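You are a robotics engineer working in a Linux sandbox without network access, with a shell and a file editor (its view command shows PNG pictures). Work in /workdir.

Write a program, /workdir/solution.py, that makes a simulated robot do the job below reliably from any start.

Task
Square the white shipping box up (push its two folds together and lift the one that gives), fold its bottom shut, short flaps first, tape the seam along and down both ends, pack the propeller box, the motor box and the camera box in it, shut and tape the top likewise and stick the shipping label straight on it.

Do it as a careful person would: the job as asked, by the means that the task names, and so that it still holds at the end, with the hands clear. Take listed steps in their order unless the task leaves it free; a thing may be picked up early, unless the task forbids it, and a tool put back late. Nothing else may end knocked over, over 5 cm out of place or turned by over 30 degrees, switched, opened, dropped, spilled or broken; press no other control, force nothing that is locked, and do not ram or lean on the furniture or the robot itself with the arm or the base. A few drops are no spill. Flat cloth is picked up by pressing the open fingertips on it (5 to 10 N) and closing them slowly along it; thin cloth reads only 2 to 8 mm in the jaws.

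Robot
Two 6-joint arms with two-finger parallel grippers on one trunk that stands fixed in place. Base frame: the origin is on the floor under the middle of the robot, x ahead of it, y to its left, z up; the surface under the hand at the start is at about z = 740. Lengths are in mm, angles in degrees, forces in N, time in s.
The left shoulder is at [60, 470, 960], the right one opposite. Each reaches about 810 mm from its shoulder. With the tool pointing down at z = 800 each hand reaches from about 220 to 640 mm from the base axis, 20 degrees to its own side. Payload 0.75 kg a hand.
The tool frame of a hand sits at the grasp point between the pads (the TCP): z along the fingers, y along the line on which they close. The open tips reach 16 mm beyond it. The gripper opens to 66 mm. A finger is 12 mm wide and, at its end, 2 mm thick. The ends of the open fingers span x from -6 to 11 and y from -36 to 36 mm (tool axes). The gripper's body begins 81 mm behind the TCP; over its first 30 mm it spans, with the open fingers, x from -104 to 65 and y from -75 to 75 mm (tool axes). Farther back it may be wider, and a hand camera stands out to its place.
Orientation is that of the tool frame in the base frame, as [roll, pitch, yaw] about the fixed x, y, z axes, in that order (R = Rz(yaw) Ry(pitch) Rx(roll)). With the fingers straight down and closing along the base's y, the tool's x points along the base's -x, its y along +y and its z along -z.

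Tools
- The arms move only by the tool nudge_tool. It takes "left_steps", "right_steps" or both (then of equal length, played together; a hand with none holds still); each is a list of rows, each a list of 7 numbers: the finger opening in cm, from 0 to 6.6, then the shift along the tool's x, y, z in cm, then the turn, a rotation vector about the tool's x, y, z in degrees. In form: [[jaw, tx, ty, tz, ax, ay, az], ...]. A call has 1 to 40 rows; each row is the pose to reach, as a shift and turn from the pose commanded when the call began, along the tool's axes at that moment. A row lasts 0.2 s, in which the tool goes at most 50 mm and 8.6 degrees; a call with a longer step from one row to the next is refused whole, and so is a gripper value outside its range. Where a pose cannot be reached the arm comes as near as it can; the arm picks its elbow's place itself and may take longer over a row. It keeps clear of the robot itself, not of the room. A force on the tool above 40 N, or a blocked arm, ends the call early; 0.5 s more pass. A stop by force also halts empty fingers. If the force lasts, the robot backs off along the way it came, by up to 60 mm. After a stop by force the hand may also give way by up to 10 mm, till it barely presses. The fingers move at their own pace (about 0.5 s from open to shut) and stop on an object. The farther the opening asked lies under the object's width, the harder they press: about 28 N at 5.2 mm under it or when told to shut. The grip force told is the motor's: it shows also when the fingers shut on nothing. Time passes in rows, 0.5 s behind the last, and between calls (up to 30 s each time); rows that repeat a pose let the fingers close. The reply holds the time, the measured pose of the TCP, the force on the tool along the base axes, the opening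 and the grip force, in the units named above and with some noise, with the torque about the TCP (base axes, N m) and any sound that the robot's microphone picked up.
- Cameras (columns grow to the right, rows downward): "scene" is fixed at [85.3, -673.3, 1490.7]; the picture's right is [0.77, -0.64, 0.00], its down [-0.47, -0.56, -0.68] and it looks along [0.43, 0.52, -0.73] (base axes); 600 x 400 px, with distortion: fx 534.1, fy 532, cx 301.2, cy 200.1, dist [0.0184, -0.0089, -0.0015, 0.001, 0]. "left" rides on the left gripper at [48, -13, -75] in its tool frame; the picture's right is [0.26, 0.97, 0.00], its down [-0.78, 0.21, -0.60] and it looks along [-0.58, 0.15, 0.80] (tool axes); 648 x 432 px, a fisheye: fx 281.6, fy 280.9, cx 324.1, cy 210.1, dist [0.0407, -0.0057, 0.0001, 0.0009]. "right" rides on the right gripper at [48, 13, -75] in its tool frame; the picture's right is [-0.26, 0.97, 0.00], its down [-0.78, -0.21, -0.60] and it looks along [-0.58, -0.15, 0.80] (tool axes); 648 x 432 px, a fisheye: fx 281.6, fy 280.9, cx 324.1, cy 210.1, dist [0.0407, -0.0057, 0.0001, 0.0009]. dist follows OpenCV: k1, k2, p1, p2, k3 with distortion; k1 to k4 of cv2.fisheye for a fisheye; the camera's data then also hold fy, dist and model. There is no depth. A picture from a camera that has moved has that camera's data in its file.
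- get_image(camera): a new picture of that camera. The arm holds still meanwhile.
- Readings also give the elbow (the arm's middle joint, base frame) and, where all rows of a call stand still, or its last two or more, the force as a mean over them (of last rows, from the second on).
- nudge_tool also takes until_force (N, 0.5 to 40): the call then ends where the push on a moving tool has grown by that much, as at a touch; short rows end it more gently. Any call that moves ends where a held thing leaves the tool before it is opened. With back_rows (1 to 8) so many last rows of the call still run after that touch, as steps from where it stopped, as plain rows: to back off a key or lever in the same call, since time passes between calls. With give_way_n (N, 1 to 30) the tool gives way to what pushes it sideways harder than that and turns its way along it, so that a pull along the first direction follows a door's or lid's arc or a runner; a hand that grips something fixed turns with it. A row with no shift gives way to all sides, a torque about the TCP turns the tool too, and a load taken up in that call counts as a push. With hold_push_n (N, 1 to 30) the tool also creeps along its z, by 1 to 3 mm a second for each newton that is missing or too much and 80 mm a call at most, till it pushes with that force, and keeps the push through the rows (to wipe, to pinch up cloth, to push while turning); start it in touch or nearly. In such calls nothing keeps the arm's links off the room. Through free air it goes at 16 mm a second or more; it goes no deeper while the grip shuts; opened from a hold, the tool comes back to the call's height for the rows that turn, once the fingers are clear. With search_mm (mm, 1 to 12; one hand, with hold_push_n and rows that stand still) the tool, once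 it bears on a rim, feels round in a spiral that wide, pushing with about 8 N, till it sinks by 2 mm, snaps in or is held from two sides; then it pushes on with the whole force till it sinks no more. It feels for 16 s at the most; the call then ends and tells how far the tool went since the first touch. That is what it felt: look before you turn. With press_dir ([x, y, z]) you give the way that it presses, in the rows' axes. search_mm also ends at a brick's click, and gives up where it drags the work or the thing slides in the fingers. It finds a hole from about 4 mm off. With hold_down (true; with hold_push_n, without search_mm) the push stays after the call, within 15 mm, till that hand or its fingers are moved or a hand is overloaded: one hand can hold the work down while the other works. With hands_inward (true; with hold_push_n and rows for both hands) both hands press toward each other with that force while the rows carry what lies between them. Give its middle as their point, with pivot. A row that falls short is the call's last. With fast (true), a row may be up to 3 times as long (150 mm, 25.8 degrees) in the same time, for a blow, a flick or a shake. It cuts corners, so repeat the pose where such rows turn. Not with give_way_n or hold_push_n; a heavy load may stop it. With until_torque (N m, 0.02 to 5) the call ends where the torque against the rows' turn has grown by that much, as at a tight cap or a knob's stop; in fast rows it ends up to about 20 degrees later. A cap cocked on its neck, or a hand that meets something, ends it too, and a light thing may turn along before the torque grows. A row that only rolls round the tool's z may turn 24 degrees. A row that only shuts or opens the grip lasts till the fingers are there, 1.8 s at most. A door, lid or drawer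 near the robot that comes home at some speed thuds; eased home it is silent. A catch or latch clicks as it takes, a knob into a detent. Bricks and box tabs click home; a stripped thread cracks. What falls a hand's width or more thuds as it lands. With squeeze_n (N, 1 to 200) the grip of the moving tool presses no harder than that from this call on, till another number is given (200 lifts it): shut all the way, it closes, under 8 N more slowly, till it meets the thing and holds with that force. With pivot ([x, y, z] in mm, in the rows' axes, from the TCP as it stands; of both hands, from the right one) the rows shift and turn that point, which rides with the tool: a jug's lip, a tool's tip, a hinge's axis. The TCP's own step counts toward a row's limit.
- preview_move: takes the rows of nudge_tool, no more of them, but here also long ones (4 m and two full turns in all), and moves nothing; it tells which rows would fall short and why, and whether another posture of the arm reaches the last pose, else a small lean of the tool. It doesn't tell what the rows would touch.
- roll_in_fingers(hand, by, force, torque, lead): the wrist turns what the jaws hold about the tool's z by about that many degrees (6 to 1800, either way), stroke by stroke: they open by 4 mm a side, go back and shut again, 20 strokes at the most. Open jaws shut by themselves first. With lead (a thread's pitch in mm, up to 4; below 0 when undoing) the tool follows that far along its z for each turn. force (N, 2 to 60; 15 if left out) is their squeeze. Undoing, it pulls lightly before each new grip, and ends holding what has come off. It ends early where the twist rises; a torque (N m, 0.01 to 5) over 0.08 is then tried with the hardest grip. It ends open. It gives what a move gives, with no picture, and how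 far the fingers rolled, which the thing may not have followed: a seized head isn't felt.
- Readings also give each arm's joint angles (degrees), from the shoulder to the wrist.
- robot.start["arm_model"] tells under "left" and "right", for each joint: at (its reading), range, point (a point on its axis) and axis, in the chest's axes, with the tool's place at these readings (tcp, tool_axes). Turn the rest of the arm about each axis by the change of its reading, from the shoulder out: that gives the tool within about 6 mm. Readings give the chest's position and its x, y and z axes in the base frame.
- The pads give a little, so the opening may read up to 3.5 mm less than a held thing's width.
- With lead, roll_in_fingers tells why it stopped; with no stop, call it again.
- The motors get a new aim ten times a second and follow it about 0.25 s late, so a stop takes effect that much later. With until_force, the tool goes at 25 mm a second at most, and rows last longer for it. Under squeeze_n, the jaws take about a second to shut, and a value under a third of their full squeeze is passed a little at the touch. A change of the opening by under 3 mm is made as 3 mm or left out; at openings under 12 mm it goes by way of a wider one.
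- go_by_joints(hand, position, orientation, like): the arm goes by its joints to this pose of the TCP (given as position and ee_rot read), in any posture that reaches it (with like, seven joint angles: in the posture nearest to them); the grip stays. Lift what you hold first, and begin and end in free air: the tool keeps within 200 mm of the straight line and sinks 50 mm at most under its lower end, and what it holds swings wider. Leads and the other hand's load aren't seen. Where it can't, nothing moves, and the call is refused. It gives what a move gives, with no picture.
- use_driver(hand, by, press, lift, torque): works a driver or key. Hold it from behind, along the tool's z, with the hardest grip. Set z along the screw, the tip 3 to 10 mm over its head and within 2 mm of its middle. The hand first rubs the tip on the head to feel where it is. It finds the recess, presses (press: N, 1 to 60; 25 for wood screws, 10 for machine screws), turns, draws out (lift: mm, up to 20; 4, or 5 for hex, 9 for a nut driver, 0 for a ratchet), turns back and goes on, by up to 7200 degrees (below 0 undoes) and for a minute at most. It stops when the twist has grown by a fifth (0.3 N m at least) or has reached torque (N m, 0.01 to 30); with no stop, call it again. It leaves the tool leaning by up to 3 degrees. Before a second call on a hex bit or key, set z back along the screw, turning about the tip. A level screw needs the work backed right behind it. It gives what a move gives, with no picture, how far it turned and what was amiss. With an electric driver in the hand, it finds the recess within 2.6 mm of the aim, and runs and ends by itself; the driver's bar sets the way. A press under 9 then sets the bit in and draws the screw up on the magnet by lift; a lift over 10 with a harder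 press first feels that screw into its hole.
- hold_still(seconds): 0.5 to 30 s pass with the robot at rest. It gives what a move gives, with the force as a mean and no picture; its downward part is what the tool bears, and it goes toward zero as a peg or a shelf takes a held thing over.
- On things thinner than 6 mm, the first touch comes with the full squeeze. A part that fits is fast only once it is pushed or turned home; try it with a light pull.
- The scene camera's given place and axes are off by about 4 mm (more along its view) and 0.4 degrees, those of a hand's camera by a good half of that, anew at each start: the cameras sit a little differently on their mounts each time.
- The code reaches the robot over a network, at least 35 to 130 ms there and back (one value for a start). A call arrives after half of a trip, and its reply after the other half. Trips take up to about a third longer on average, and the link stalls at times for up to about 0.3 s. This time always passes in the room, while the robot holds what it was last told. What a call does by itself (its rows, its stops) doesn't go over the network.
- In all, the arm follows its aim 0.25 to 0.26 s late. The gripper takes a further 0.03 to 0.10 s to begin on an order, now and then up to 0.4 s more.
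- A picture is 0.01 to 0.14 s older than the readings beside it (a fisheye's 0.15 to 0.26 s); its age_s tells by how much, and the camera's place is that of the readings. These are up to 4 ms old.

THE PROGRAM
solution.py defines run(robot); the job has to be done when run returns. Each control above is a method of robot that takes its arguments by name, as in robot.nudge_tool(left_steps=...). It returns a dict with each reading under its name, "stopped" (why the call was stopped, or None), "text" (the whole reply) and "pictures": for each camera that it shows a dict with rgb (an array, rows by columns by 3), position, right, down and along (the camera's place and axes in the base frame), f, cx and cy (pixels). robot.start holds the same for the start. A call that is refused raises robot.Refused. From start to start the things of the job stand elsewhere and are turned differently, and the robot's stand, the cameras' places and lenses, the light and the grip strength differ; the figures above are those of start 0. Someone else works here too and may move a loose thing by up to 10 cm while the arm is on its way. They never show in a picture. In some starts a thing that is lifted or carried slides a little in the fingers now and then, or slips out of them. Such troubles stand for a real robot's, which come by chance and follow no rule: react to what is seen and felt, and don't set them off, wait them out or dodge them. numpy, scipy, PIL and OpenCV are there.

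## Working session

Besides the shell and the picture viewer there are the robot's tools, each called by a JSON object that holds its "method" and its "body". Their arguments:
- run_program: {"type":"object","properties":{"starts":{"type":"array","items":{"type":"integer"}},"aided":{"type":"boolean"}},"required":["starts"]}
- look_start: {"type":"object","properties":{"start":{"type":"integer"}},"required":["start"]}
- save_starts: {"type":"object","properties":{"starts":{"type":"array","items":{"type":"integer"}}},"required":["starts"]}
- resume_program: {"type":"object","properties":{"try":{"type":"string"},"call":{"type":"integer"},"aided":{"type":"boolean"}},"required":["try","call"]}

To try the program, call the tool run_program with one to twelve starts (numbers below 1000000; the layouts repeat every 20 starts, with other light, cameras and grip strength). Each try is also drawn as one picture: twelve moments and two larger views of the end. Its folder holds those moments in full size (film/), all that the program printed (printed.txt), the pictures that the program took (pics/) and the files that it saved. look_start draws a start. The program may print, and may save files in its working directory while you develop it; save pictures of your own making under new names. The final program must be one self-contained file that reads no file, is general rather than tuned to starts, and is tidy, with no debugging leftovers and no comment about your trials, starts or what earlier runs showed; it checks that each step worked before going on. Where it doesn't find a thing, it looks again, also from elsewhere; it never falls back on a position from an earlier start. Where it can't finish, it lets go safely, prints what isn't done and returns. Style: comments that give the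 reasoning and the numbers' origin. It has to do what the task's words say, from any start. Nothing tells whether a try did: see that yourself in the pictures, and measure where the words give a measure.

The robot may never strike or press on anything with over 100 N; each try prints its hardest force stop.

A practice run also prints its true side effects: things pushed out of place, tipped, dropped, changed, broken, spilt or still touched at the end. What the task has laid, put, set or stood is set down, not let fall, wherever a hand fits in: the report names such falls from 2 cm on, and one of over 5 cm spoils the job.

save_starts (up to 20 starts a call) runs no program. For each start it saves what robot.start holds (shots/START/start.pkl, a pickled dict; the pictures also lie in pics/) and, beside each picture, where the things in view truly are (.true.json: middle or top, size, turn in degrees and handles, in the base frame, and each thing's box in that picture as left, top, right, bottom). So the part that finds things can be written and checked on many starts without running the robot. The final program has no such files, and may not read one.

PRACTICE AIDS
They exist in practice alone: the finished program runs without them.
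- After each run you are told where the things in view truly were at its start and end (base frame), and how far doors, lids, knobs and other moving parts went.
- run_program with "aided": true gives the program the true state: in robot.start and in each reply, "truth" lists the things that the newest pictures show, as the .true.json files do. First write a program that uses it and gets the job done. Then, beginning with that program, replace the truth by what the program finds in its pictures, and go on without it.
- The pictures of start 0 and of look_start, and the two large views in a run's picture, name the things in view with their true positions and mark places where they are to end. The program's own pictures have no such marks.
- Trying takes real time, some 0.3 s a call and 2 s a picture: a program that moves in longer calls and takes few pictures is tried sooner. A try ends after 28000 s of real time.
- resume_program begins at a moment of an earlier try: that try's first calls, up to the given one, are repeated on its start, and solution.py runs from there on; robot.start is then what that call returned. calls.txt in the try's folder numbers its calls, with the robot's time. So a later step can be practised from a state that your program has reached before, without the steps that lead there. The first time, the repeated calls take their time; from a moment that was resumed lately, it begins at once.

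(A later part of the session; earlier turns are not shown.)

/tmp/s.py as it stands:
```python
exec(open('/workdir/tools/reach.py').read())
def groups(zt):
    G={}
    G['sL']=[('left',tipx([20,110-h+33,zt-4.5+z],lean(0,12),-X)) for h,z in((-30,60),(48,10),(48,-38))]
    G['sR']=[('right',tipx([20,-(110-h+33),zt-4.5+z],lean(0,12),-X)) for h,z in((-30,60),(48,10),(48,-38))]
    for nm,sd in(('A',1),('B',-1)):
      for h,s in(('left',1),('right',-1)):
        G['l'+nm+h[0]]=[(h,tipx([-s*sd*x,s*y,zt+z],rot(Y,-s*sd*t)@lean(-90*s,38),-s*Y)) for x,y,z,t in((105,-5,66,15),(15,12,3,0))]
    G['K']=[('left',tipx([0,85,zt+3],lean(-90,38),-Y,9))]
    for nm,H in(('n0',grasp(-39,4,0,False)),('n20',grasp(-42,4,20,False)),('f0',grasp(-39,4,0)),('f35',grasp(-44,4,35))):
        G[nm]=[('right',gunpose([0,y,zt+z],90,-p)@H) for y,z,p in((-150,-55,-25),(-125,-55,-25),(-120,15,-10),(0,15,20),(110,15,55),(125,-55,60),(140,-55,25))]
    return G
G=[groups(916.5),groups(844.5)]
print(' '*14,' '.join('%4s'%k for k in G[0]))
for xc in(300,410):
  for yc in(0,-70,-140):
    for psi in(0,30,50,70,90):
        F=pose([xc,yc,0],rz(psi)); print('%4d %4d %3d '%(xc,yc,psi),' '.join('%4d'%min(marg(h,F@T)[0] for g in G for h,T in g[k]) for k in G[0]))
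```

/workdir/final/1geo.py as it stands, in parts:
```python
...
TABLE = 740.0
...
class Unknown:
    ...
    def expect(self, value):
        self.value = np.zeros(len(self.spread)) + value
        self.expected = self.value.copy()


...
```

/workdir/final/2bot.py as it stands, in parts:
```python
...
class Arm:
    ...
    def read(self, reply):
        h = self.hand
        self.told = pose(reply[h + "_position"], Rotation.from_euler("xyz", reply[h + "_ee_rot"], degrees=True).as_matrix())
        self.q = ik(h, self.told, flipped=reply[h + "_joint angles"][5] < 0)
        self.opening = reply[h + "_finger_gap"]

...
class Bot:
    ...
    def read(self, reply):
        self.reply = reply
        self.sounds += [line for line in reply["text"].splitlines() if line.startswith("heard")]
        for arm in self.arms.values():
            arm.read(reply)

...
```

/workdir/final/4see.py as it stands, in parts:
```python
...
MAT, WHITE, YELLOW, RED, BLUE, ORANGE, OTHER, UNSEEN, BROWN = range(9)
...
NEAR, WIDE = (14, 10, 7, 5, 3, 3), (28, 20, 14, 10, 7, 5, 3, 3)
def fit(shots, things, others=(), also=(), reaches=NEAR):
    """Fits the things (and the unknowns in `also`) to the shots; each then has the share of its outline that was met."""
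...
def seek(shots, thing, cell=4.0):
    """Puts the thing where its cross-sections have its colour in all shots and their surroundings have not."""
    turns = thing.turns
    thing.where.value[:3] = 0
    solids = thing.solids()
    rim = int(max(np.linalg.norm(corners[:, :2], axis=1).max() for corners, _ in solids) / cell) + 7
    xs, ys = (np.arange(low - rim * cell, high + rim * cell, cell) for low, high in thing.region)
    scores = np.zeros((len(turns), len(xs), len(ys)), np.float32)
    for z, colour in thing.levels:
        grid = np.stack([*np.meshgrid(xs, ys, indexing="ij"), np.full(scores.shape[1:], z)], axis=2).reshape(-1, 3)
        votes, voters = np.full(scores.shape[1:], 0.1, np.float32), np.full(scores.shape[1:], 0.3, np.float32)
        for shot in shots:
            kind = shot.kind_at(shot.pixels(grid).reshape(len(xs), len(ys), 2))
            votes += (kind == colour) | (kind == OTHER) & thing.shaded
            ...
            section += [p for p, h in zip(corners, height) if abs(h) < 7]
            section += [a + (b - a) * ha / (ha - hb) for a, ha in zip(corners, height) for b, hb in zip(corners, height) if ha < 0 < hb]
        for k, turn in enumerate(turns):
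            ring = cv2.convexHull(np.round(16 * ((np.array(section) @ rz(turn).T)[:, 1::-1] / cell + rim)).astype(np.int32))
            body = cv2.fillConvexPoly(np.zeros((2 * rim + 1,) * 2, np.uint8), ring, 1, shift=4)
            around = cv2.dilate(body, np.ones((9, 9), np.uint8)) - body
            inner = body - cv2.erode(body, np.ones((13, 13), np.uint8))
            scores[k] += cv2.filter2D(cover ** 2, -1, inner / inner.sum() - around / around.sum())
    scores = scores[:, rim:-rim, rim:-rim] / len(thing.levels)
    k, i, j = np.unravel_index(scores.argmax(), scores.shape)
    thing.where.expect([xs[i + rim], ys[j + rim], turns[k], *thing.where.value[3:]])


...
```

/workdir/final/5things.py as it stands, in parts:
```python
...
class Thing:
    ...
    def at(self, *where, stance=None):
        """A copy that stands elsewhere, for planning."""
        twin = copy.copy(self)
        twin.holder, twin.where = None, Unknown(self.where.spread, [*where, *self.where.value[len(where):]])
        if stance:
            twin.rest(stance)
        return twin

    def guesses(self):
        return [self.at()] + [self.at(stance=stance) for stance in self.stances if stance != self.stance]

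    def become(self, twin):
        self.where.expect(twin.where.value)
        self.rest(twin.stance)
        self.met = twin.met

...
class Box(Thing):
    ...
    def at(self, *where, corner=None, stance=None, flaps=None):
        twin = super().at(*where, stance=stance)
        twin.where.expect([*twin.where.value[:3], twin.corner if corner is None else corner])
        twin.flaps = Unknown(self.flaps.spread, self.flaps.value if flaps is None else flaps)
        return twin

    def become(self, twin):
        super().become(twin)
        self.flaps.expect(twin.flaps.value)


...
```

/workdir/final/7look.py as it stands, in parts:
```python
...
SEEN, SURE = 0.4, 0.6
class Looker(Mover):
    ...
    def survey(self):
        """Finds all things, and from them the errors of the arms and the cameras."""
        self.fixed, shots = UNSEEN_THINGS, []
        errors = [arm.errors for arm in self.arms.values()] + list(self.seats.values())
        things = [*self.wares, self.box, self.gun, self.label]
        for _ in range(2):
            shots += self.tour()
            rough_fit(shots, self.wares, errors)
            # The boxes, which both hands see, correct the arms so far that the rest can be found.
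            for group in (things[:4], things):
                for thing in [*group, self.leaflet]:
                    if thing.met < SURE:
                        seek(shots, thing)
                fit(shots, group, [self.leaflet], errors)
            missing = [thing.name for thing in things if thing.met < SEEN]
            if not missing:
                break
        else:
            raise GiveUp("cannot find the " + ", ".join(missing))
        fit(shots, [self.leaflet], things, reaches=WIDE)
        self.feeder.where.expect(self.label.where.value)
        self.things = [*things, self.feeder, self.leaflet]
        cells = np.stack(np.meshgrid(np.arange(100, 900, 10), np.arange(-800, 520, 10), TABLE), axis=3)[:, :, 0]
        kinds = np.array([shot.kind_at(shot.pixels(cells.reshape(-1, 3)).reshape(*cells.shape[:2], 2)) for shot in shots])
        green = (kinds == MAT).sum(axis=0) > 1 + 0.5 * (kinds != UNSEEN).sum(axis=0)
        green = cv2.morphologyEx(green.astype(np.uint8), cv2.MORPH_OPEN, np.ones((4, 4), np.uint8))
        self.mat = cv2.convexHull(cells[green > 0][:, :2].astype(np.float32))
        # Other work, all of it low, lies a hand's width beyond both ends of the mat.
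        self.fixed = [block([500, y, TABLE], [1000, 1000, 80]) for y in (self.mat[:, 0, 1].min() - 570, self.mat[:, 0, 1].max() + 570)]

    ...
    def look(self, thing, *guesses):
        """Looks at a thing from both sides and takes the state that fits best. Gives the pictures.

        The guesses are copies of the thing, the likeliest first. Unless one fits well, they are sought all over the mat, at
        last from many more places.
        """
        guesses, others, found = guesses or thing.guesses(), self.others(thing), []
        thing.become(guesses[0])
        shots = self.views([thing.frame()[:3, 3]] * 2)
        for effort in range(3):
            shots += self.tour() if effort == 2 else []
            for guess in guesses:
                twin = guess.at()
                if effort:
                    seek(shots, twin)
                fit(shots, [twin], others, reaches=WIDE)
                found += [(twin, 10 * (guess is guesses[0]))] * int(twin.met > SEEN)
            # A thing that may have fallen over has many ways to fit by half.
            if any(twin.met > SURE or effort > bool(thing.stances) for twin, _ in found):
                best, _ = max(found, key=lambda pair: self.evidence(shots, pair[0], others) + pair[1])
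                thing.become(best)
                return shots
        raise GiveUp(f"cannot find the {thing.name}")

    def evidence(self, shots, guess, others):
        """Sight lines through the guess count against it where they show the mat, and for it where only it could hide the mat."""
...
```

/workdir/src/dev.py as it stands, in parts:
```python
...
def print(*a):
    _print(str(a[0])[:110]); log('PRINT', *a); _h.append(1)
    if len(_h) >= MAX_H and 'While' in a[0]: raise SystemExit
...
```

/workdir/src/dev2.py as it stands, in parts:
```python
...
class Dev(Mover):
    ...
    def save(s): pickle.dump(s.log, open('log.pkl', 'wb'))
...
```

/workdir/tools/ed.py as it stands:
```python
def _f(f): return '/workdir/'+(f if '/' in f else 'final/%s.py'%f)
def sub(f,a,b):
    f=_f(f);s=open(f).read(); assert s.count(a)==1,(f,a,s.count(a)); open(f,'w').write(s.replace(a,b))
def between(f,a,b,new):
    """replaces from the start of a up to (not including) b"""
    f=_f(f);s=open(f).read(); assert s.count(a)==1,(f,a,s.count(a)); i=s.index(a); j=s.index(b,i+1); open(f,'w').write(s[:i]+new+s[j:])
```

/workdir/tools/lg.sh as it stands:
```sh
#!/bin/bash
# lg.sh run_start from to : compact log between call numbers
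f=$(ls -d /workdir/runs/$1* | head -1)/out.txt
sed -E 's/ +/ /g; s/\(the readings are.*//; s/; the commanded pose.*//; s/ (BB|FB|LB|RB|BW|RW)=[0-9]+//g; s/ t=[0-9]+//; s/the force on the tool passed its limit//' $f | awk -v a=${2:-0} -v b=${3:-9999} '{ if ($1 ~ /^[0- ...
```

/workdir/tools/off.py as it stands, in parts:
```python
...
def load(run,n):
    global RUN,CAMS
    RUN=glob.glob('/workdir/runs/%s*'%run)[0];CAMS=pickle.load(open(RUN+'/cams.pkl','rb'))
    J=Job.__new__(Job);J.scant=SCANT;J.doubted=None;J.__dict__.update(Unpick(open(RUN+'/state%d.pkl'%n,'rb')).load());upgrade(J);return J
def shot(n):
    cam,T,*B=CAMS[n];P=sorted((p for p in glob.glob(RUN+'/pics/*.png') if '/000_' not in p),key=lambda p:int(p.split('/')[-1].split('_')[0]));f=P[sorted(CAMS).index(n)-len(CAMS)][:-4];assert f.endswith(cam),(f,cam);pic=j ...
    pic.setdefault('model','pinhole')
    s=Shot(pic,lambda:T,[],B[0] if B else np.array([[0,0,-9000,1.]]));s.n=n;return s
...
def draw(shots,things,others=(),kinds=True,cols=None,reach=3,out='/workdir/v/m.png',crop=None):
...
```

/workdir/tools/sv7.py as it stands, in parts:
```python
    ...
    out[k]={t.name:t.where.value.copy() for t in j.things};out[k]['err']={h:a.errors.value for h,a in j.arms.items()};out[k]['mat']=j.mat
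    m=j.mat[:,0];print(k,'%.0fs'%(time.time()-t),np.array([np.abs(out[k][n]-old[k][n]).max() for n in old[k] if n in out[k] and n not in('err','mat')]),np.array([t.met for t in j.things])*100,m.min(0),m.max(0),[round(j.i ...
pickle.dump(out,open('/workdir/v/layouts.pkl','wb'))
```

```bash
cd /workdir && cat final/8plan.py; cat final/3plan.py | sed -n 95,280p
```

```text
# ---------------------------------------------------------------------------------------------------------------
# Planning. The arms reach little, so each stage of the work has its own place, found by rehearsing it there.
# An order is (space, action, arguments...); the space holds what the action must not touch.

AMPLE, FAIR, SCANT = 16.0, 8.0, -4.0    # room that ends a search; that needs no better place; that will do at a pinch

# The ways in which an action can be done, the plainest first.
WAYS = {
    slide: [((along, *left), right) for along in (0, -45, 45, -90) for left in ((36, -90, 90), (24, -90, 90), (40, -60, 0), (40, -30, 0))
            for right in ((0, 0, 1), (0, 0, -1), (0, -12, 1), (45, 0, 1))],
    stand_up: [(1,), (-1,)],
    carry: [(slants,) for slants in itertools.product((0, 20, -20), repeat=2)],
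    crease: [(slants,) for slants in itertools.product((12, 22, 2), repeat=2)],
    fold: [(swings,) for swings in itertools.product((35, 50, 20), repeat=2)],
    topple: list(itertools.product((15, 40, -10), (0, 180, 90, 270))),
    heave: [(along, facing, slant) for along in (-125, -80) for slant in (0, 25, -25) for facing in (-1, 1)],
    tape: list(itertools.product((66,), (0, 25, -25))),
    flip: list(itertools.product((50, 40), (-30, -45, -15))),
    shove: list(itertools.product((0, 90), (50, 40), (-30, -45, 0))),
    flare: [(slants,) for slants in itertools.product((12, 24, 0), repeat=2)],
    stick: [(0,), (-30,), (30,)],
}


class Planner(Looker):
    def __init__(self, robot):
        super().__init__(robot)
        self.handling, self.scant = self.box, SCANT

    def best(self, need, space, action, *arguments):
        """The rehearsal of an order's roomiest way, or None if no way has more room than `need`."""
        best = None
        for way in WAYS.get(action, [()]):
            rehearsal = self.rehearse(space, need, action, *arguments, *way)
            if rehearsal.room > need:
                best, need = rehearsal, rehearsal.room + 2
                best.way = way
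                if need > AMPLE:
                    break
        return best

    def room(self, need, orders):
        """The least room that the orders have, or `need` if they have no more than that."""
        least = AMPLE
        for order in orders:
            best = self.best(need, *order)
            if not best:
                return need
            least = min(least, best.room)
        return least

    def do(self, action, thing, *arguments, touching=()):
        best = self.best(self.scant, self.space([thing, *touching]), action, thing, *arguments)
        if not best:
            raise NoRoom(f"no room to {action.__name__.replace('_', ' ')} the {thing.name}")
        action(self, thing, *arguments, *best.way)

    def take(self, thing, *how):
        self.handling = thing
        self.do(pick, thing, *how)

    def lay(self, thing, place):
        """A thing that has turned in the fingers may have to be laid down farther from the robot."""
        order = put, thing, thing.holder.hand, inv(thing.in_hand)
        places = (shifted(place, x * X) for x in (0, 30, 60, 90))
        self.do(*order, next((T for T in places if self.best(self.scant, self.space(), *order, T)), place))
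        self.handling = self.box

    def cleared(self):
        """The space that the box would have if the wares were out of its way."""
        return self.space([self.box, *self.wares])

    def room_for(self, work, box, need=-99):
        """The room of the orders that `work` gives for this box. A corner may stand out over the table's edge a little."""
        support = self.inside_mat(box.footing()) + 62
        return min(support, self.room(need, work(box))) if support > need else need

    def site(self, work, model, around, transport, *details):
        """A copy of `model` at the place where `work` has most room and to which `transport` can bring the box.

        A coarse grid is searched from `around` outward, then the best place is improved by random steps.
        """
        space, box = self.cleared(), self.box
        start = self.best(self.scant, space, transport, box, None, *details)
        if not start:
            return None
        # Getting there need be no roomier than setting out.
        allowance = 2 + max(0, AMPLE - start.room)
        best, most, scale = model.at(*around), -60, vec(3, 3, 1)

        def places():
            grid = vec(*itertools.product(range(-6, 7), range(-5, 6), range(-3, 4))) * 9 * scale
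            yield from around + grid[np.linalg.norm(grid / scale, axis=1).argsort()]
            for reach in np.geomspace(8, 1.5, 250):
                yield best.where.value[:3] + reach * scale * self.chance.normal(size=3)

        for place in places():
            there = model.at(*place)
            room = self.room_for(work, there, most + 0.5)
            way = room > most + 0.5 and self.best(most + 0.5 - allowance, space, transport, box, there, *details)
            if way:
                best, most, passable = there, min(room, way.room + allowance), way.room > self.scant
                if most >= AMPLE:
                    break
        return best if most > self.scant and passable else None

    def grasps(self, space, need, ware, hand="left", slants=(22,), offs=(None,), skews=(0,)):
        """The ways (hand, grasp, skew) to pick up the ware with more room than `need`, the roomiest and plainest first."""
        turns = range(0, 360, 90 if ware.size[0] == ware.width else 180)
        ways = [(hand, ware_grasp(ware, turn, slant, off), skew) for skew in skews for off in offs for slant in slants for turn in turns]
        rooms = [min(self.rehearse(space, need, pick, ware, *way).room, AMPLE) for way in ways]
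        return [ways[k] for k in np.argsort(np.negative(rooms), kind="stable") if rooms[k] > need]

    def any_grasps(self, space, ware):
        """A few ways for each hand. Odd grasps are taken only where plain ones have little room."""
        end = (ware.size[0] - 46) / 2
        odd = (0, 22, 40, -20, 55), (0, end, -end)
        for need, variety in (FAIR, ((0, 22, 40), (0,))), (FAIR, odd), (self.scant, (*odd, (0, 20, -20))):
            yield [way for hand in HANDS for way in self.grasps(space, need, ware, hand, *variety)[:3]]

    def clear(self, orders, box):
        """Parks the wares that lie in the way of the orders, or that could not be picked up once the box is like `box`."""
        swept = np.vstack([balls for order in orders for balls in self.best(-np.inf, *order).swept])
        for _ in range(2 * len(self.wares)):
            if not any(self.park(ware, swept, box) for ware in self.wares if not ware.packed):
                return

    def park(self, ware, swept, box):
        """Moves the ware, if need be, to a place on the far left from which it can be packed. Tells whether it did."""
        now, then = self.space([ware]), self.space([ware, self.box], [box])
        low = swept[swept[:, 2] - swept[:, 3] < TABLE + 60]

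        def merit(x, y, *_):
            clearance = (np.hypot(low[:, 0] - x, low[:, 1] - y) - low[:, 3]).min(initial=999) - ware.size[0] / 2
            return min(clearance, AMPLE) + 0.2 * y

        packable = self.grasps(then, 0, ware)
        if packable and Space(ware.blocks()).gap(swept) > FAIR:
            return False
        least = merit(*ware.where.value) + 10 if packable else -np.inf
        spots = [spot for spot in itertools.product(range(230, 520, 20), range(-60, 440, 20)) if self.inside_mat([spot]) > 20]
        spots = sorted((spot for spot in spots if merit(*spot) > least), key=lambda spot: -merit(*spot))
        for ways in self.any_grasps(now, ware):
            for spot, turn in itertools.product(spots if ways else [], range(0, 360, 45)):
                there = ware.at(*spot, turn)
                if self.inside_mat(there.solids()[0][0]) < 0 or now.gap(moved(there.frame(), ware.own_balls)) < 26:
                    continue
                for way in ways:
                    if self.rehearse(now, AMPLE, put, ware, *way[:2], there.frame()).room > AMPLE and self.grasps(then, FAIR, there):
                        self.take(ware, *way)
                        self.lay(ware, there.frame())
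                        return True
        return False
            # A degree of a joint's range counts as 3 mm; the elbow's lower end is taken care of by the stretch.
            # A nearly straight wrist is to be avoided, but it still works.
            self.limit(min(stretch, 3 * (Q_MAX - q).min(), 3 * np.delete(q - Q_MIN, [2, 4]).min(), np.interp(q[4], [0, 8, 108], [-7, 0, 300])))
            balls = true_balls(arm, q, self.jaw[h], self.load[h])
            body = balls[:LINK_BALLS + len(HAND_BALLS)]
            # The balls stand out beyond the parts by some 5 mm, and fingers and load may well touch the table.
            self.limit(5 + min(self.space.gap(balls), body_gap(arm, q, self.jaw[h], balls), (body[:, 2] - body[:, 3]).min() - TABLE + 10))
            self.at[h], self.q[h], self.balls[h] = T, q, balls
            self.swept.append(balls)
        if len(self.balls) == 2:
            self.limit(10 + apart(*self.balls.values()))

    def arrive(self, thing, **poses):
        self.travel(**poses)

    def pose(self, hand):
        return self.at[hand]

    def move(self, step=None, turn=None, push=None, wait=None, **poses):
        paths = as_lists(poses)
        if self.at.keys() >= paths.keys():
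            paths = subdivide(self.at, paths, 50, 25)
        count = len(next(iter(paths.values())))
        for k in range(count):
            now, before = {h: path[k] for h, path in paths.items()}, dict(self.q)
            if k == count - 1 or any(h not in self.at or max(np.array(gap(self.at[h], T)) / [25, 15]) > 1 for h, T in now.items()):
                self.travel(**now)
                # A wrist that whirls round passes its singularity or the end of its range.
                self.limit(min(90 - np.abs(self.q[h] - before.get(h, self.q[h])).max() for h in now))

    def jaws(self, **openings):
        self.jaw.update(openings)

    grip = jaws

    def hold(self, hand, thing, grasp):
        grasp = inv(thing.in_hand) if thing.holder else grasp
        self.load[hand] = moved(inv(grasp), thing.own_balls)
        return grasp

    bear = hold

    def release(self, hand):
        self.load[hand] = None

    def sweep(self, balls):
        """Takes in the room that the moving box needs. Flat, it passes under the robot's plate."""
        self.limit(min(self.space.gap(balls), BODY.gap(np.vstack([balls[balls[:, 2] > TABLE + 25], [500, 0, 0, 0]]))))
        self.swept.append(balls + [0, 0, 0, 8])

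    def settle(self, *hands, tolerance=None):
        pass

    def listen(self):
        pass

    def heard(self, sound):
        return True


class Mover(Bot):
    """Adds free travel that keeps clear of the things, of the robot's body and of the other arm."""

    def __init__(self, robot):
        super().__init__(robot)
        self.things, self.fixed = [], []
        self.chance = np.random.default_rng(0)

    def space(self, without=(), also=()):
        things = [thing for thing in self.things if thing not in without and not thing.holder]
        return Space(self.fixed + [b for thing in [*things, *also] for b in thing.blocks()])

    def pose(self, hand):
        return self.arms[hand].pose

    def load(self, hand):
        held = self.arms[hand].held
        return moved(held.in_hand, held.own_balls) if held else None

    def balls(self, hand):
        arm = self.arms[hand]
        return true_balls(arm, arm.q, arm.opening, self.load(hand))

    def bear(self, hand, thing, grasp):
        arm = self.arms[hand]
        if arm.opening < thing.width - 8:
            raise Hindered(f"the {thing.name} is not in the fingers")
        if not thing.holder:
            thing.taken_by(arm, inv(grasp))

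    def release(self, hand):
        self.arms[hand].held.set_free()

    def sweep(self, balls):
        """Only a rehearsal needs to know."""

    def rehearse(self, space, need, action, *arguments):
        """Rehearses an action, and breaks off where it has no more room than `need`."""
        rehearsal = Rehearsal(self.arms, space, need)
        try:
            action(rehearsal, *arguments)
        except Cramped:
            pass
        return rehearsal

    def route(self, hand, goal, margin=22.0):
        """Waypoints in joint space. Near its ends a route need be no clearer than the ends are; in a strait the margin shrinks."""
        arm, space, load = self.arms[hand], self.space(), self.load(hand)
        start, opening, theirs = arm.q, arm.opening, self.balls(other(hand))
        weights = vec(1, 1, 0.8, 0.35, 0.4, 0.25)

        def length(dq):
            return np.abs(dq * weights).sum(axis=-1)

        def lever(q):
            """With this lever (mm) the load's weight would turn it between the pads."""
            if not arm.held:
                return 0
            return abs(np.cross(apply(arm.held.in_hand, arm.held.middle) - [3.5, 0, 6], fk(hand, q)[2, :3])[1])

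        # The weakest grip just bears the tape gun on a lever of 45 mm; what turns there also creeps out of the fingers.
        longest = max(32, lever(start), lever(goal)) + 1

        def gaps(q):
            balls = true_balls(arm, q, opening, load)
            return vec(space.gap(balls), (balls[:, 2] - balls[:, 3]).min() - TABLE, body_gap(arm, q, opening, balls),
                       apart(balls, theirs) - 12, 99 * (lever(q) < longest))

        ends = [(q, gaps(q) - 1.5) for q in (start, goal)]

        def free(a, b):
            n = int(length(b - a) / 2) + 1
            for k in sorted(range(1, n + 1), key=lambda k: k * 0.618 % 1):
                q = a + (b - a) * k / n
                if (gaps(q) < np.minimum(margin, np.min([there + 1.2 * length(q - end) for end, there in ends], axis=0))).any():
                    return False
            return True

        if free(start, goal):
            return [start, goal]
        # Two trees grow toward each other from both ends (RRT-Connect); then the path is cut short.
        low = np.maximum(np.minimum(start, goal) - vec(30, 45, 45, 40, 40, 25), Q_MIN)
        high = np.minimum(np.maximum(start, goal) + vec(30, 15, 45, 40, 40, 25), Q_MAX)
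        trees = [[[start]], [[goal]]]
        for count in range(1500):
            grow, meet = trees[count % 2], trees[1 - count % 2]
            sample = self.chance.uniform(low, high)
            near = grow[length(np.array([branch[-1] for branch in grow]) - sample).argmin()]
            new = near[-1] + min(1, self.chance.uniform(3, 40) / length(near[-1] - sample)) * (sample - near[-1])
            if not free(near[-1], new):
                continue
            grow.append(near + [new])
            mate = meet[length(np.array([branch[-1] for branch in meet]) - new).argmin()]
            if free(new, mate[-1]):
                path = (grow[-1] + mate[::-1])[::-1 if count % 2 else 1]
                for _ in range(30):
                    i, j = sorted(self.chance.choice(len(path) - 1, 2, replace=False))
                    a, b = (path[k] + self.chance.uniform() * (path[k + 1] - path[k]) for k in (i, j))
                    if free(a, b):
                        path = path[:i + 1] + [a, b] + path[j + 1:]
                return path
        if margin > 10:
            return self.route(hand, goal, margin - 7)
        raise Hindered(f"no free way for the {hand} arm")

    def travel(self, **poses):
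        """Takes the hands to these poses, first the one that the other would not stand in the way of.

        Jaws that are to close do so beforehand, those that are to open afterwards.
        """
        openings = {h: self.arms[h].jaw for h in poses}
        self.grip(**{h: min(opening, self.arms[h].jaw_sent) for h, opening in openings.items()})
        goals = {h: self.arms[h].joints_at(T) for h, T in poses.items()}
        order = sorted(poses, key=lambda h: -apart(true_balls(self.arms[h], goals[h], OPEN, self.load(h)), self.balls(other(h))))
        for h in order:
            arm, path = self.arms[h], self.route(h, goals[h])
            fine = [a + (b - a) * s for a, b in zip(path, path[1:]) for s in np.linspace(0, 1, int(2 * np.abs(b - a).max()) + 2)[1:]]
            step, turn = (25, 5) if arm.held else (40, 7.5)
            rows = [arm.q]
            for q, after in zip(fine, fine[1:]):
                far, turned = gap(fk(h, rows[-1]), fk(h, after))
                if far > step or turned > turn or np.abs(after - rows[-1]).max() > 9:
                    rows.append(q)
            arm.trim = np.zeros(6)
            self.follow({h: rows[1:] + [goals[h]]})
        self.grip(**openings)
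```

```bash
cd /workdir && cp v/layouts_bak.pkl v/layouts.pkl && cat > /tmp/e.py <<'EOF'
exec(open('/workdir/tools/ed.py').read())
sub('4see','''    """Puts the thing where its cross-sections have its colour in all shots and their surroundings have not."""
    turns = thing.turns
    thing.where.value[:3] = 0
    solids = thing.solids()
''','''    """Copies of the thing, where its cross-sections have its colour in all shots and their surroundings have not.

    End for end a thing may look much the same, so each third of a full turn has its own copy.
    """
    turns, solids = thing.turns, thing.at(0, 0, 0).solids()
''')
sub('4see','''    scores = scores[:, rim:-rim, rim:-rim] / len(thing.levels)
    k, i, j = np.unravel_index(scores.argmax(), scores.shape)
    thing.where.expect([xs[i + rim], ys[j + rim], turns[k], *thing.where.value[3:]])
''','''    count = max(1, round(np.ptp(turns) / 120))
    for sector, score in zip(np.array_split(turns, count), np.array_split(scores[:, rim:-rim, rim:-rim], count)):
        k, i, j = np.unravel_index(score.argmax(), score.shape)
        yield thing.at(xs[i + rim], ys[j + rim], sector[k])
''')
sub('7look','''                    if thing.met < SURE:
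                        seek(shots, thing)
''','''                    twins = list(seek(shots, thing)) if thing.met < SURE else [thing]
                    for twin in twins if len(twins) > 1 else []:
                        fit(shots, [twin], group[:4])
                    thing.become(max(twins, key=lambda twin: twin.met))
''')
sub('7look','''                twin = guess.at()
                if effort:
                    seek(shots, twin)
                fit(shots, [twin], others, reaches=WIDE)
                found += [(twin, 10 * (guess is guesses[0]))] * int(twin.met > SEEN)
''','''                for twin in seek(shots, guess) if effort else [guess.at()]:
                    fit(shots, [twin], others, reaches=WIDE)
                    found += [(twin, 10 * (guess is guesses[0]))] * int(twin.met > SEEN)
''')
EOF
python3 /tmp/e.py; grep -n "class Unknown" -A16 final/*.py; cat tools/off.py; ls /tmp/*.py | head -40; tools/lg.sh 104_start44 | tail -30
```

```text
final/1geo.py:32:class Unknown:
final/1geo.py-33-    """Numbers that the pictures have to tell, with what is expected of them beforehand and how surely."""
final/1geo.py-34-
final/1geo.py-35-    def __init__(self, spread, value=0.0):
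final/1geo.py-36-        self.spread = np.array(spread, float)
final/1geo.py-37-        self.expect(value)
final/1geo.py-38-
final/1geo.py-39-    def expect(self, value):
final/1geo.py-40-        self.value = np.zeros(len(self.spread)) + value
final/1geo.py-41-        self.expected = self.value.copy()
final/1geo.py-42-
final/1geo.py-43-
final/1geo.py-44-# ---------------------------------------------------------------------------------------------------------------
final/1geo.py-45-# Geometry
final/1geo.py-46-
final/1geo.py-47-
final/1geo.py-48-def vec(*v):
"""offline view of a run: J=load(run,state); shot(n); draw(shots,things)"""
import sys,pickle,glob,json,os
from PIL import Image,ImageDraw
for f in sorted(glob.glob('/workdir/final/[1-9]*.py')): exec(compile(open(f).read(),f,'exec'))
np.set_printoptions(suppress=True,linewidth=200,precision=1)
class Unpick(pickle.Unpickler):
    def persistent_load(s,k): return None if k=='robot' else globals()[k]
def load(run,n):
    global RUN,CAMS
    RUN=glob.glob('/workdir/runs/%s*'%run)[0];CAMS=pickle.load(open(RUN+'/cams.pkl','rb'))
    J=Job.__new__(Job);J.scant=SCANT;J.doubted=None;J.__dict__.update(Unpick(open(RUN+'/state%d.pkl'%n,'rb')).load());upgrade(J);return J
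def shot(n):
    cam,T,*B=CAMS[n];P=sorted((p for p in glob.glob(RUN+'/pics/*.png') if '/000_' not in p),key=lambda p:int(p.split('/')[-1].split('_')[0]));f=P[sorted(CAMS).index(n)-len(CAMS)][:-4];assert f.endswith(cam),(f,cam);pic=json.load(open(f+'.json'));pic['rgb']=np.array(Image.open(f+'.png').convert('RGB'))
    pic.setdefault('model','pinhole')
    s=Shot(pic,lambda:T,[],B[0] if B else np.array([[0,0,-9000,1.]]));s.n=n;return s
PAL=np.array([(0,110,0),(255,255,255),(255,255,0),(255,0,0),(0,0,255),(255,140,0),(90,90,90),(0,0,0),(140,80,20)],np.uint8)
def draw(shots,things,others=(),kinds=True,cols=None,reach=3,out='/workdir/v/m.png',crop=None):
    rows=[]
    for s in shots:
        im=s.rgb.copy();pts=[]
        for t,(solid,P,N,off) in edge_matches(s,things,others,reach).items():
            for p,o in zip(s.pixels(P),off):
                if np.isfinite(p).all(): cv2.circle(im,(int(round(p[0])),int(round(p[1]))),1,(0,255,255) if abs(o)<1.5 else (255,0,255),-1);pts.append(p)
        ims=[im]+([PAL[s.kind]] if kinds else [])
        if crop and pts:
            c=np.clip(np.mean(pts,axis=0),crop/2,np.array(im.shape[1::-1])-crop/2).astype(int);ims=[i[c[1]-crop//2:c[1]+crop//2,c[0]-crop//2:c[0]+crop//2] for i in ims]
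        else: ims=[np.pad(i,((0,432-i.shape[0]),(0,648-i.shape[1]),(0,0))) for i in ims]
        ims[0]=cv2.putText(np.ascontiguousarray(ims[0]),str(s.n),(3,14),0,0.5,(255,255,0));rows.append(np.hstack(ims))
    cols=cols or 1;rows+=[rows[0]*0]*(-len(rows)%cols)
    Image.fromarray(np.vstack([np.hstack(rows[k:k+cols]) for k in range(0,len(rows),cols)])).save(out)
exec(open('/workdir/tools/why.py').read())
def upgrade(job):
    for t in [job.gun, job.gun_home]:
        if t.stance is None: t.rest('plate')
    for w in job.wares:
        if w.stance is None: w.__dict__.update({k: v for k, v in Ware(w.name, tuple(int(x) for x in w.size), w.shapes[0][1], w.slot).__dict__.items() if k in ('colour', 'stances', 'stance')})
/tmp/6acts_new.py
/tmp/a.py
/tmp/c.py
/tmp/e.py
/tmp/f1.py
/tmp/g.py
/tmp/g1.py
/tmp/g2.py
/tmp/h.py
/tmp/o1.py
/tmp/p.py
/tmp/p2.py
/tmp/r.py
/tmp/r23.py
/tmp/s.py
/tmp/t1.py
/tmp/x.py
/tmp/y.py
/tmp/z.py
 788 look on flaps [379.3 -66.9 54.4 87.4] fl [90. 90. 90. 89.] met -1.00 | off [-1.2 2.8 -0.5] yaw -36.0 tilt 90 LW=87
 793 look tape gun [ 396.3 -546.9 769. ] 33.0 met -1.00 | off [ 5.3 -1.9 2. ] yaw 48.0 tilt 176
 tape ###########+... ............... ##################################### facing 0.67 -0.47
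 share (5, 2, 8) 14 0.00
STEP 803 tape the bottom cpu=16
 803 pick tape g room 23 ()
PRINT While trying to tape the bottom: the tape gun has been moved.
 815 look on flaps [379.5 -67. 54.4 87.3] fl [89. 90. 90. 89.] met -1.00 | off [-0.9 2.7 -0.5] yaw -36.0 tilt 90 LW=87
 tape ############... ............... ##################################### facing 0.67 -0.47
 share (5, 2, 8) 14 0.00
STEP 865 tape the bottom cpu=19
 865 pick tape g room 23 ()
PRINT While trying to tape the bottom: the tape gun has been moved.
 877 look on flaps [379.4 -66.9 54.4 87.4] fl [89. 90. 90. 89.] met -1.00 | off [-1.1 2.7 -0.5] yaw -36.0 tilt 90 LW=87
 tape ############... ............... ##################################### facing 0.67 -0.47
 share (5, 2, 8) 14 0.00
STEP 927 tape the bottom cpu=23
 927 pick tape g room 23 ()
PRINT While trying to tape the bottom: the tape gun has been moved.
 939 look on flaps [379.5 -67.1 54.4 87.3] fl [89. 90. 90. 89.] met -1.00 | off [-1. 2.6 -0.5] yaw -36.0 tilt 90 LW=87
 tape ############... ............... ##################################### facing 0.67 -0.47
 share (5, 2, 8) 14 0.00
STEP 989 tape the bottom cpu=26
 989 pick tape g room 23 ()
PRINT While trying to tape the bottom: the tape gun has been moved.
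 1001 look on flaps [379.4 -67. 54.4 87.4] fl [89. 90. 90. 89.] met -1.00 | off [-1.1 2.7 -0.5] yaw -36.0 tilt 90 LW=87
 tape ############... ............... ##################################### facing 0.67 -0.47
 share (5, 2, 8) 14 0.00
PRINT Giving up: could not tape the bottom. Not done: tape the bottom; turn the box over; bend the long top flaps out; pack the propeller box; pack the motor box; pack th
END 1053 cpu=30
```

```bash
cd /workdir && cat > /tmp/e.py <<'EOF'
exec(open('/workdir/tools/ed.py').read())
between('7look','''                for thing in [*group, self.leaflet]:''','''                fit(shots, group, [self.leaflet], errors)''','''                for thing in [thing for thing in (*group, self.leaflet) if thing.met < SURE]:
                    twins = list(seek(shots, thing))
                    for twin in twins:
                        fit(shots, [twin])
                    thing.become(max(twins, key=lambda twin: twin.met))
''')
EOF
cat tools/ed.py; python3 /tmp/e.py; sed -n 62,82p final/7look.py; sed -i 's/^pickle.dump(out/if len(sys.argv)>1: pickle.dump(out/; s/np.abs(out\[k\]\[n\]-old\[k\]\[n\]).max()/np.abs((out[k][n]-old[k][n]+180)%360-180).max()/' tools/sv7.py; (python3 tools/sv7.py > /tmp/sv7.txt 2>&1 &) ; cat > /tmp/o2.py <<'EOF'
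exec(open('/workdir/tools/off.py').read())
import time
J=load('104_start44',803)
ns=sorted(n for n in CAMS if 789<n<=793);print(ns)
shots=[shot(n) for n in ns]
others=J.others(J.gun)
for g in J.gun.guesses():
    t=time.time()
    for tw in seek(shots,g):
        w=tw.where.value.copy();fit(shots,[tw],others,reaches=WIDE);print(g.stance,w,tw.where.value,'%.2f'%tw.met,round(J.evidence(shots,tw,others)),'%.1fs'%(time.time()-t))
EOF
python3 /tmp/o2.py
```

```text
def _f(f): return '/workdir/'+(f if '/' in f else 'final/%s.py'%f)
def sub(f,a,b):
    f=_f(f);s=open(f).read(); assert s.count(a)==1,(f,a,s.count(a)); open(f,'w').write(s.replace(a,b))
def between(f,a,b,new):
    """replaces from the start of a up to (not including) b"""
    f=_f(f);s=open(f).read(); assert s.count(a)==1,(f,a,s.count(a)); i=s.index(a); j=s.index(b,i+1); open(f,'w').write(s[:i]+new+s[j:])
            self.travel(**{h: REST[h]})
        return shots + [self.shoot("scene")]

    def survey(self):
        """Finds all things, and from them the errors of the arms and the cameras."""
        self.fixed, shots = UNSEEN_THINGS, []
        errors = [arm.errors for arm in self.arms.values()] + list(self.seats.values())
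        things = [*self.wares, self.box, self.gun, self.label]
        for _ in range(2):
            shots += self.tour()
            rough_fit(shots, self.wares, errors)
            # The boxes, which both hands see, correct the arms so far that the rest can be found.
            for group in (things[:4], things):
                for thing in [thing for thing in (*group, self.leaflet) if thing.met < SURE]:
                    twins = list(seek(shots, thing))
                    for twin in twins:
                        fit(shots, [twin])
                    thing.become(max(twins, key=lambda twin: twin.met))
                fit(shots, group, [self.leaflet], errors)
            missing = [thing.name for thing in things if thing.met < SEEN]
            if not missing:
[791, 792, 793]
plate [ 396. -568.   28.] [ 396.2 -547.    32.9] 0.46 265 1.1s
plate [ 420. -572.  232.] [ 429.9 -575.   243.3] 0.08 -202 1.2s
plate [ 436. -576.  248.] [ 428.4 -578.3  243.5] 0.06 -228 1.3s
hub [556. 124. 116.] [586.6  83.7 120.5] 0.08 -161 1.1s
hub [308.  36. 140.] [308.  36. 140.] 0.00 -74 1.3s
hub [ 436. -508.  272.] [ 424.4 -488.1  276.8] 0.26 176 1.4s
roller [ 388. -604.   12.] [ 402.1 -564.7   25.8] 0.24 218 1.2s
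roller [ 464. -564.  216.] [ 464. -564.  216.] 0.00 -107 1.3s
roller [ 440. -544.  256.] [ 417.7 -516.1  281.6] 0.16 88 1.5s
roll [ 392. -604.   16.] [ 402.9 -562.3   29.1] 0.22 126 1.1s
roll [ 240. -704.  232.] [ 231.5 -731.4  241. ] 0.13 51 1.2s
roll [ 252. -708.  240.] [ 228.6 -731.7  239.9] 0.15 52 1.4s
```

```bash
cd /workdir && cat > /tmp/o2.py <<'EOF'
exec(open('/workdir/tools/off.py').read())
J=load('104_start44',803)
shots=[shot(n) for n in (791,792,793)]
g=J.gun.at(392,-541,48,stance='hub');fit(shots,[g],J.others(J.gun));print(g.where.value,g.met)
draw(shots,[g],crop=220,cols=2)
im=Image.open('v/m.png');im.resize((im.width*3//2,im.height*3//2)).save('v/m.png')
EOF
python3 /tmp/o2.py; sed -n 1,75p final/4see.py
```

```text
[ 392.6 -541.8   47. ] 0.6962025316455697


# ---------------------------------------------------------------------------------------------------------------
# Seeing. Things are convex solids of known size and colour. Their outlines are matched to the edges in the
# pictures, and one least-squares fit places the things and the cameras (and so corrects the arms' readings).

MAT, WHITE, YELLOW, RED, BLUE, ORANGE, OTHER, UNSEEN, BROWN = range(9)
TAPE = ORANGE, YELLOW, BROWN    # in the shade it is paler, and in the mat's green light less red


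def project(cam, pose_cam, pts):
    """Pixels of base-frame points; NaN for those that the lens does not show."""
    p = apply(inv(pose_cam), np.atleast_2d(pts))
    k = cam["dist"]
    if cam["model"] == "fisheye":
        r = np.maximum(np.hypot(p[:, 0], p[:, 1]), 1e-9)
        t = np.arctan2(r, p[:, 2])
        t2 = t * t
        s = t * (1 + t2 * (k[0] + t2 * (k[1] + t2 * (k[2] + t2 * k[3])))) / r
        x, y = p[:, 0] * s, p[:, 1] * s
    else:
        z = np.maximum(p[:, 2], 1.0)
        a, b = np.clip(p[:, 0] / z, -1.5, 1.5), np.clip(p[:, 1] / z, -1.5, 1.5)
        r2 = a * a + b * b
        s = 1 + r2 * (k[0] + r2 * (k[1] + r2 * k[4]))
        x = a * s + 2 * k[2] * a * b + k[3] * (r2 + 2 * a * a)
        y = b * s + k[2] * (r2 + 2 * b * b) + 2 * k[3] * a * b
    return np.column_stack([cam["f"] * x + cam["cx"], cam["fy"] * y + cam["cy"]])


def rays(cam, pose_cam, px):
    px = np.asarray(px, float).reshape(-1, 1, 2)
    K = np.array([[cam["f"], 0, cam["cx"]], [0, cam["fy"], cam["cy"]], [0, 0, 1]])
    undistort = cv2.fisheye.undistortPoints if cam["model"] == "fisheye" else cv2.undistortPoints
    n = undistort(px, K, np.asarray(cam["dist"], float)).reshape(-1, 2)
    d = np.column_stack([n, np.ones(len(n))])
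    return d / np.linalg.norm(d, axis=1, keepdims=True) @ pose_cam[:3, :3].T


def told_pose(cam):
    R = np.column_stack([cam["right"], cam["down"], cam["along"]])
    u, _, vt = np.linalg.svd(R)
    return pose(cam["position"], u @ vt)


def colours(rgb):
    """Colour class of each pixel. Logarithms of channel ratios do not change with brightness."""
    level = np.log(cv2.GaussianBlur(rgb, (0, 0), 0.8).astype(np.float32) + 4)
    green = level[..., 1]
    r, b = level[..., 0] - green, level[..., 2] - green
    mat = (r + b < -0.25) & (r + b > -0.7) & (np.abs(r - b + 0.13) < 0.33)
    lit = green > 3.5
    shade = np.median(green[mat & lit]) if (mat & lit).sum() > 3000 else 4.7
    kinds = {MAT: mat & lit,
             WHITE: (np.abs(r + b) < 0.2) & (np.abs(r - b) < 0.33) & (green > shade - 0.1),
             YELLOW: (b < -0.5) & (r < -0.27 * b) & (r > -0.2),
             ORANGE: (b < -0.47) & (r > -0.27 * b) & (r < -0.9 * b),
             RED: (r > 0.35) & (b > -0.4 * r) & (b < 0.3),
             BLUE: (b - r > 0.6) & (b > 0.22),
             BROWN: (r - b > 0.42) & (r > 0) & lit}
    return np.select(list(kinds.values()), list(kinds), OTHER).astype(np.uint8)


class Shot:
    """A picture, and the camera's pose as a function of the unknowns. `balls` cover the robot."""

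    def __init__(self, picture, carrier, unknowns, balls):
        self.lens, self.rgb, self.carrier = picture, picture["rgb"], carrier
        self.play = Unknown([0.7] * 3 + [0.12] * 3)
        self.unknowns = [*unknowns, self.play]
        height, width = self.rgb.shape[:2]
        coarse = np.mgrid[2:height:4, 2:width:4][::-1].transpose(1, 2, 0)
        T = self.frames()[0]
        sight = self.sight = rays(picture, T, coarse)
        balls = balls[np.linalg.norm(balls[:, :3] - T[:3, 3], axis=1) > balls[:, 3] + 12]Traceback (most recent call last):
  File "/tmp/o2.py", line 5, in <module>
    draw(shots,[g],crop=220,cols=2)
    ~~~~^^^^^^^^^^^^^^^^^^^^^^^^^^^
  File "<string>", line 30, in draw
    return _nx.concatenate(arrs, 1, dtype=dtype, casting=casting)
           ~~~~~~~~~~~~~~~^^^^^^^^^^^^^^^^^^^^^^^^^^^^^^^^^^^^^^^
ValueError: all the input array dimensions except for the concatenation axis must match exactly, but along dimension 0, the array at index 0 has size 220 and the array at index 1 has size 432
```

View /workdir/v/m.png

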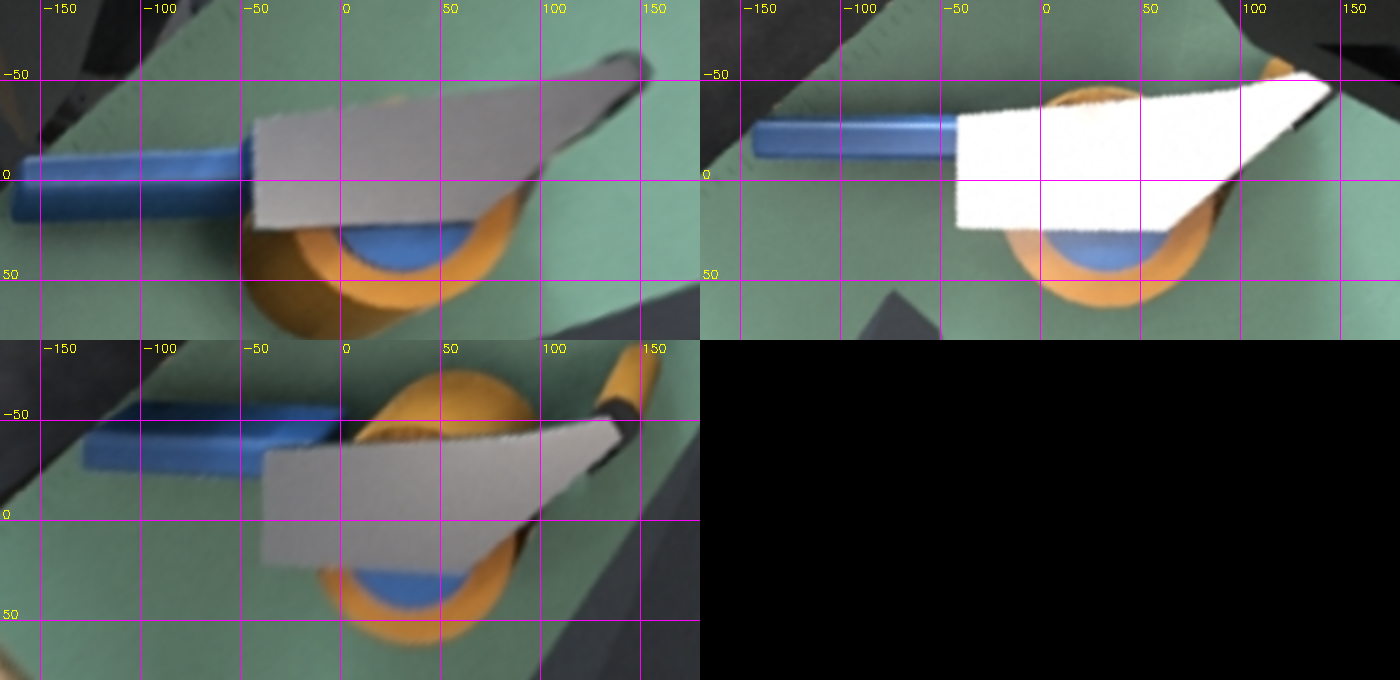

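```bash
cd /workdir && cat > /tmp/o2.py <<'EOF'
exec(open('/workdir/tools/off.py').read())
J=load('104_start44',803)
others=J.others(J.gun)
for ns in (791,792,793),[n for n in CAMS if 803<n<=820][-3:]:
  shots=[shot(n) for n in ns];print(ns)
  for lv,sh in ([(45,ORANGE),(30,BLUE)],0),([(25,ORANGE),(30,BLUE)],0),([(25,ORANGE),(30,BLUE),(55,WHITE)],1),([(45,ORANGE),(30,BLUE),(55,WHITE)],1),([(45,ORANGE),(30,BLUE),(55,WHITE)],0):
    g=J.gun.at(stance='hub');g.levels=[(TABLE+z,c) for z,c in lv];g.shaded=bool(sh)
    tw=next(seek(shots,g));w=tw.where.value.copy();fit(shots,[tw],others,reaches=WIDE);print(lv,sh,w,tw.where.value,'%.2f'%tw.met)
EOF
python3 /tmp/o2.py; cut -c1-100 /tmp/sv7.txt
```

```text
(791, 792, 793)
[(45, 5), (30, 4)] 0 [ 400. -568.   40.] [ 392.4 -542.1   47. ] 0.72
[(25, 5), (30, 4)] 0 [ 392. -556.   48.] [ 392.6 -541.8   47. ] 0.71
[(25, 5), (30, 4), (55, 1)] 1 [596.  44.  96.] [597.9  47.7 107.7] 0.13
[(45, 5), (30, 4), (55, 1)] 1 [ 408. -556.   44.] [ 392.6 -541.7   47. ] 0.68
[(45, 5), (30, 4), (55, 1)] 0 [ 396. -552.   48.] [ 392.5 -542.    47. ] 0.68
[818, 819, 820]
[(45, 5), (30, 4)] 0 [ 396. -556.   44.] [ 392.3 -542.1   46.7] 0.71
[(25, 5), (30, 4)] 0 [ 392. -552.   48.] [ 392.1 -542.4   46.7] 0.71
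[(25, 5), (30, 4), (55, 1)] 1 [ 388. -556.   48.] [ 392.2 -542.1   46.6] 0.71
[(45, 5), (30, 4), (55, 1)] 1 [ 396. -536.   52.] [ 391.9 -542.5   46.7] 0.70
[(45, 5), (30, 4), (55, 1)] 0 [ 392. -536.   52.] [ 392.1 -542.5   46.7] 0.70
```

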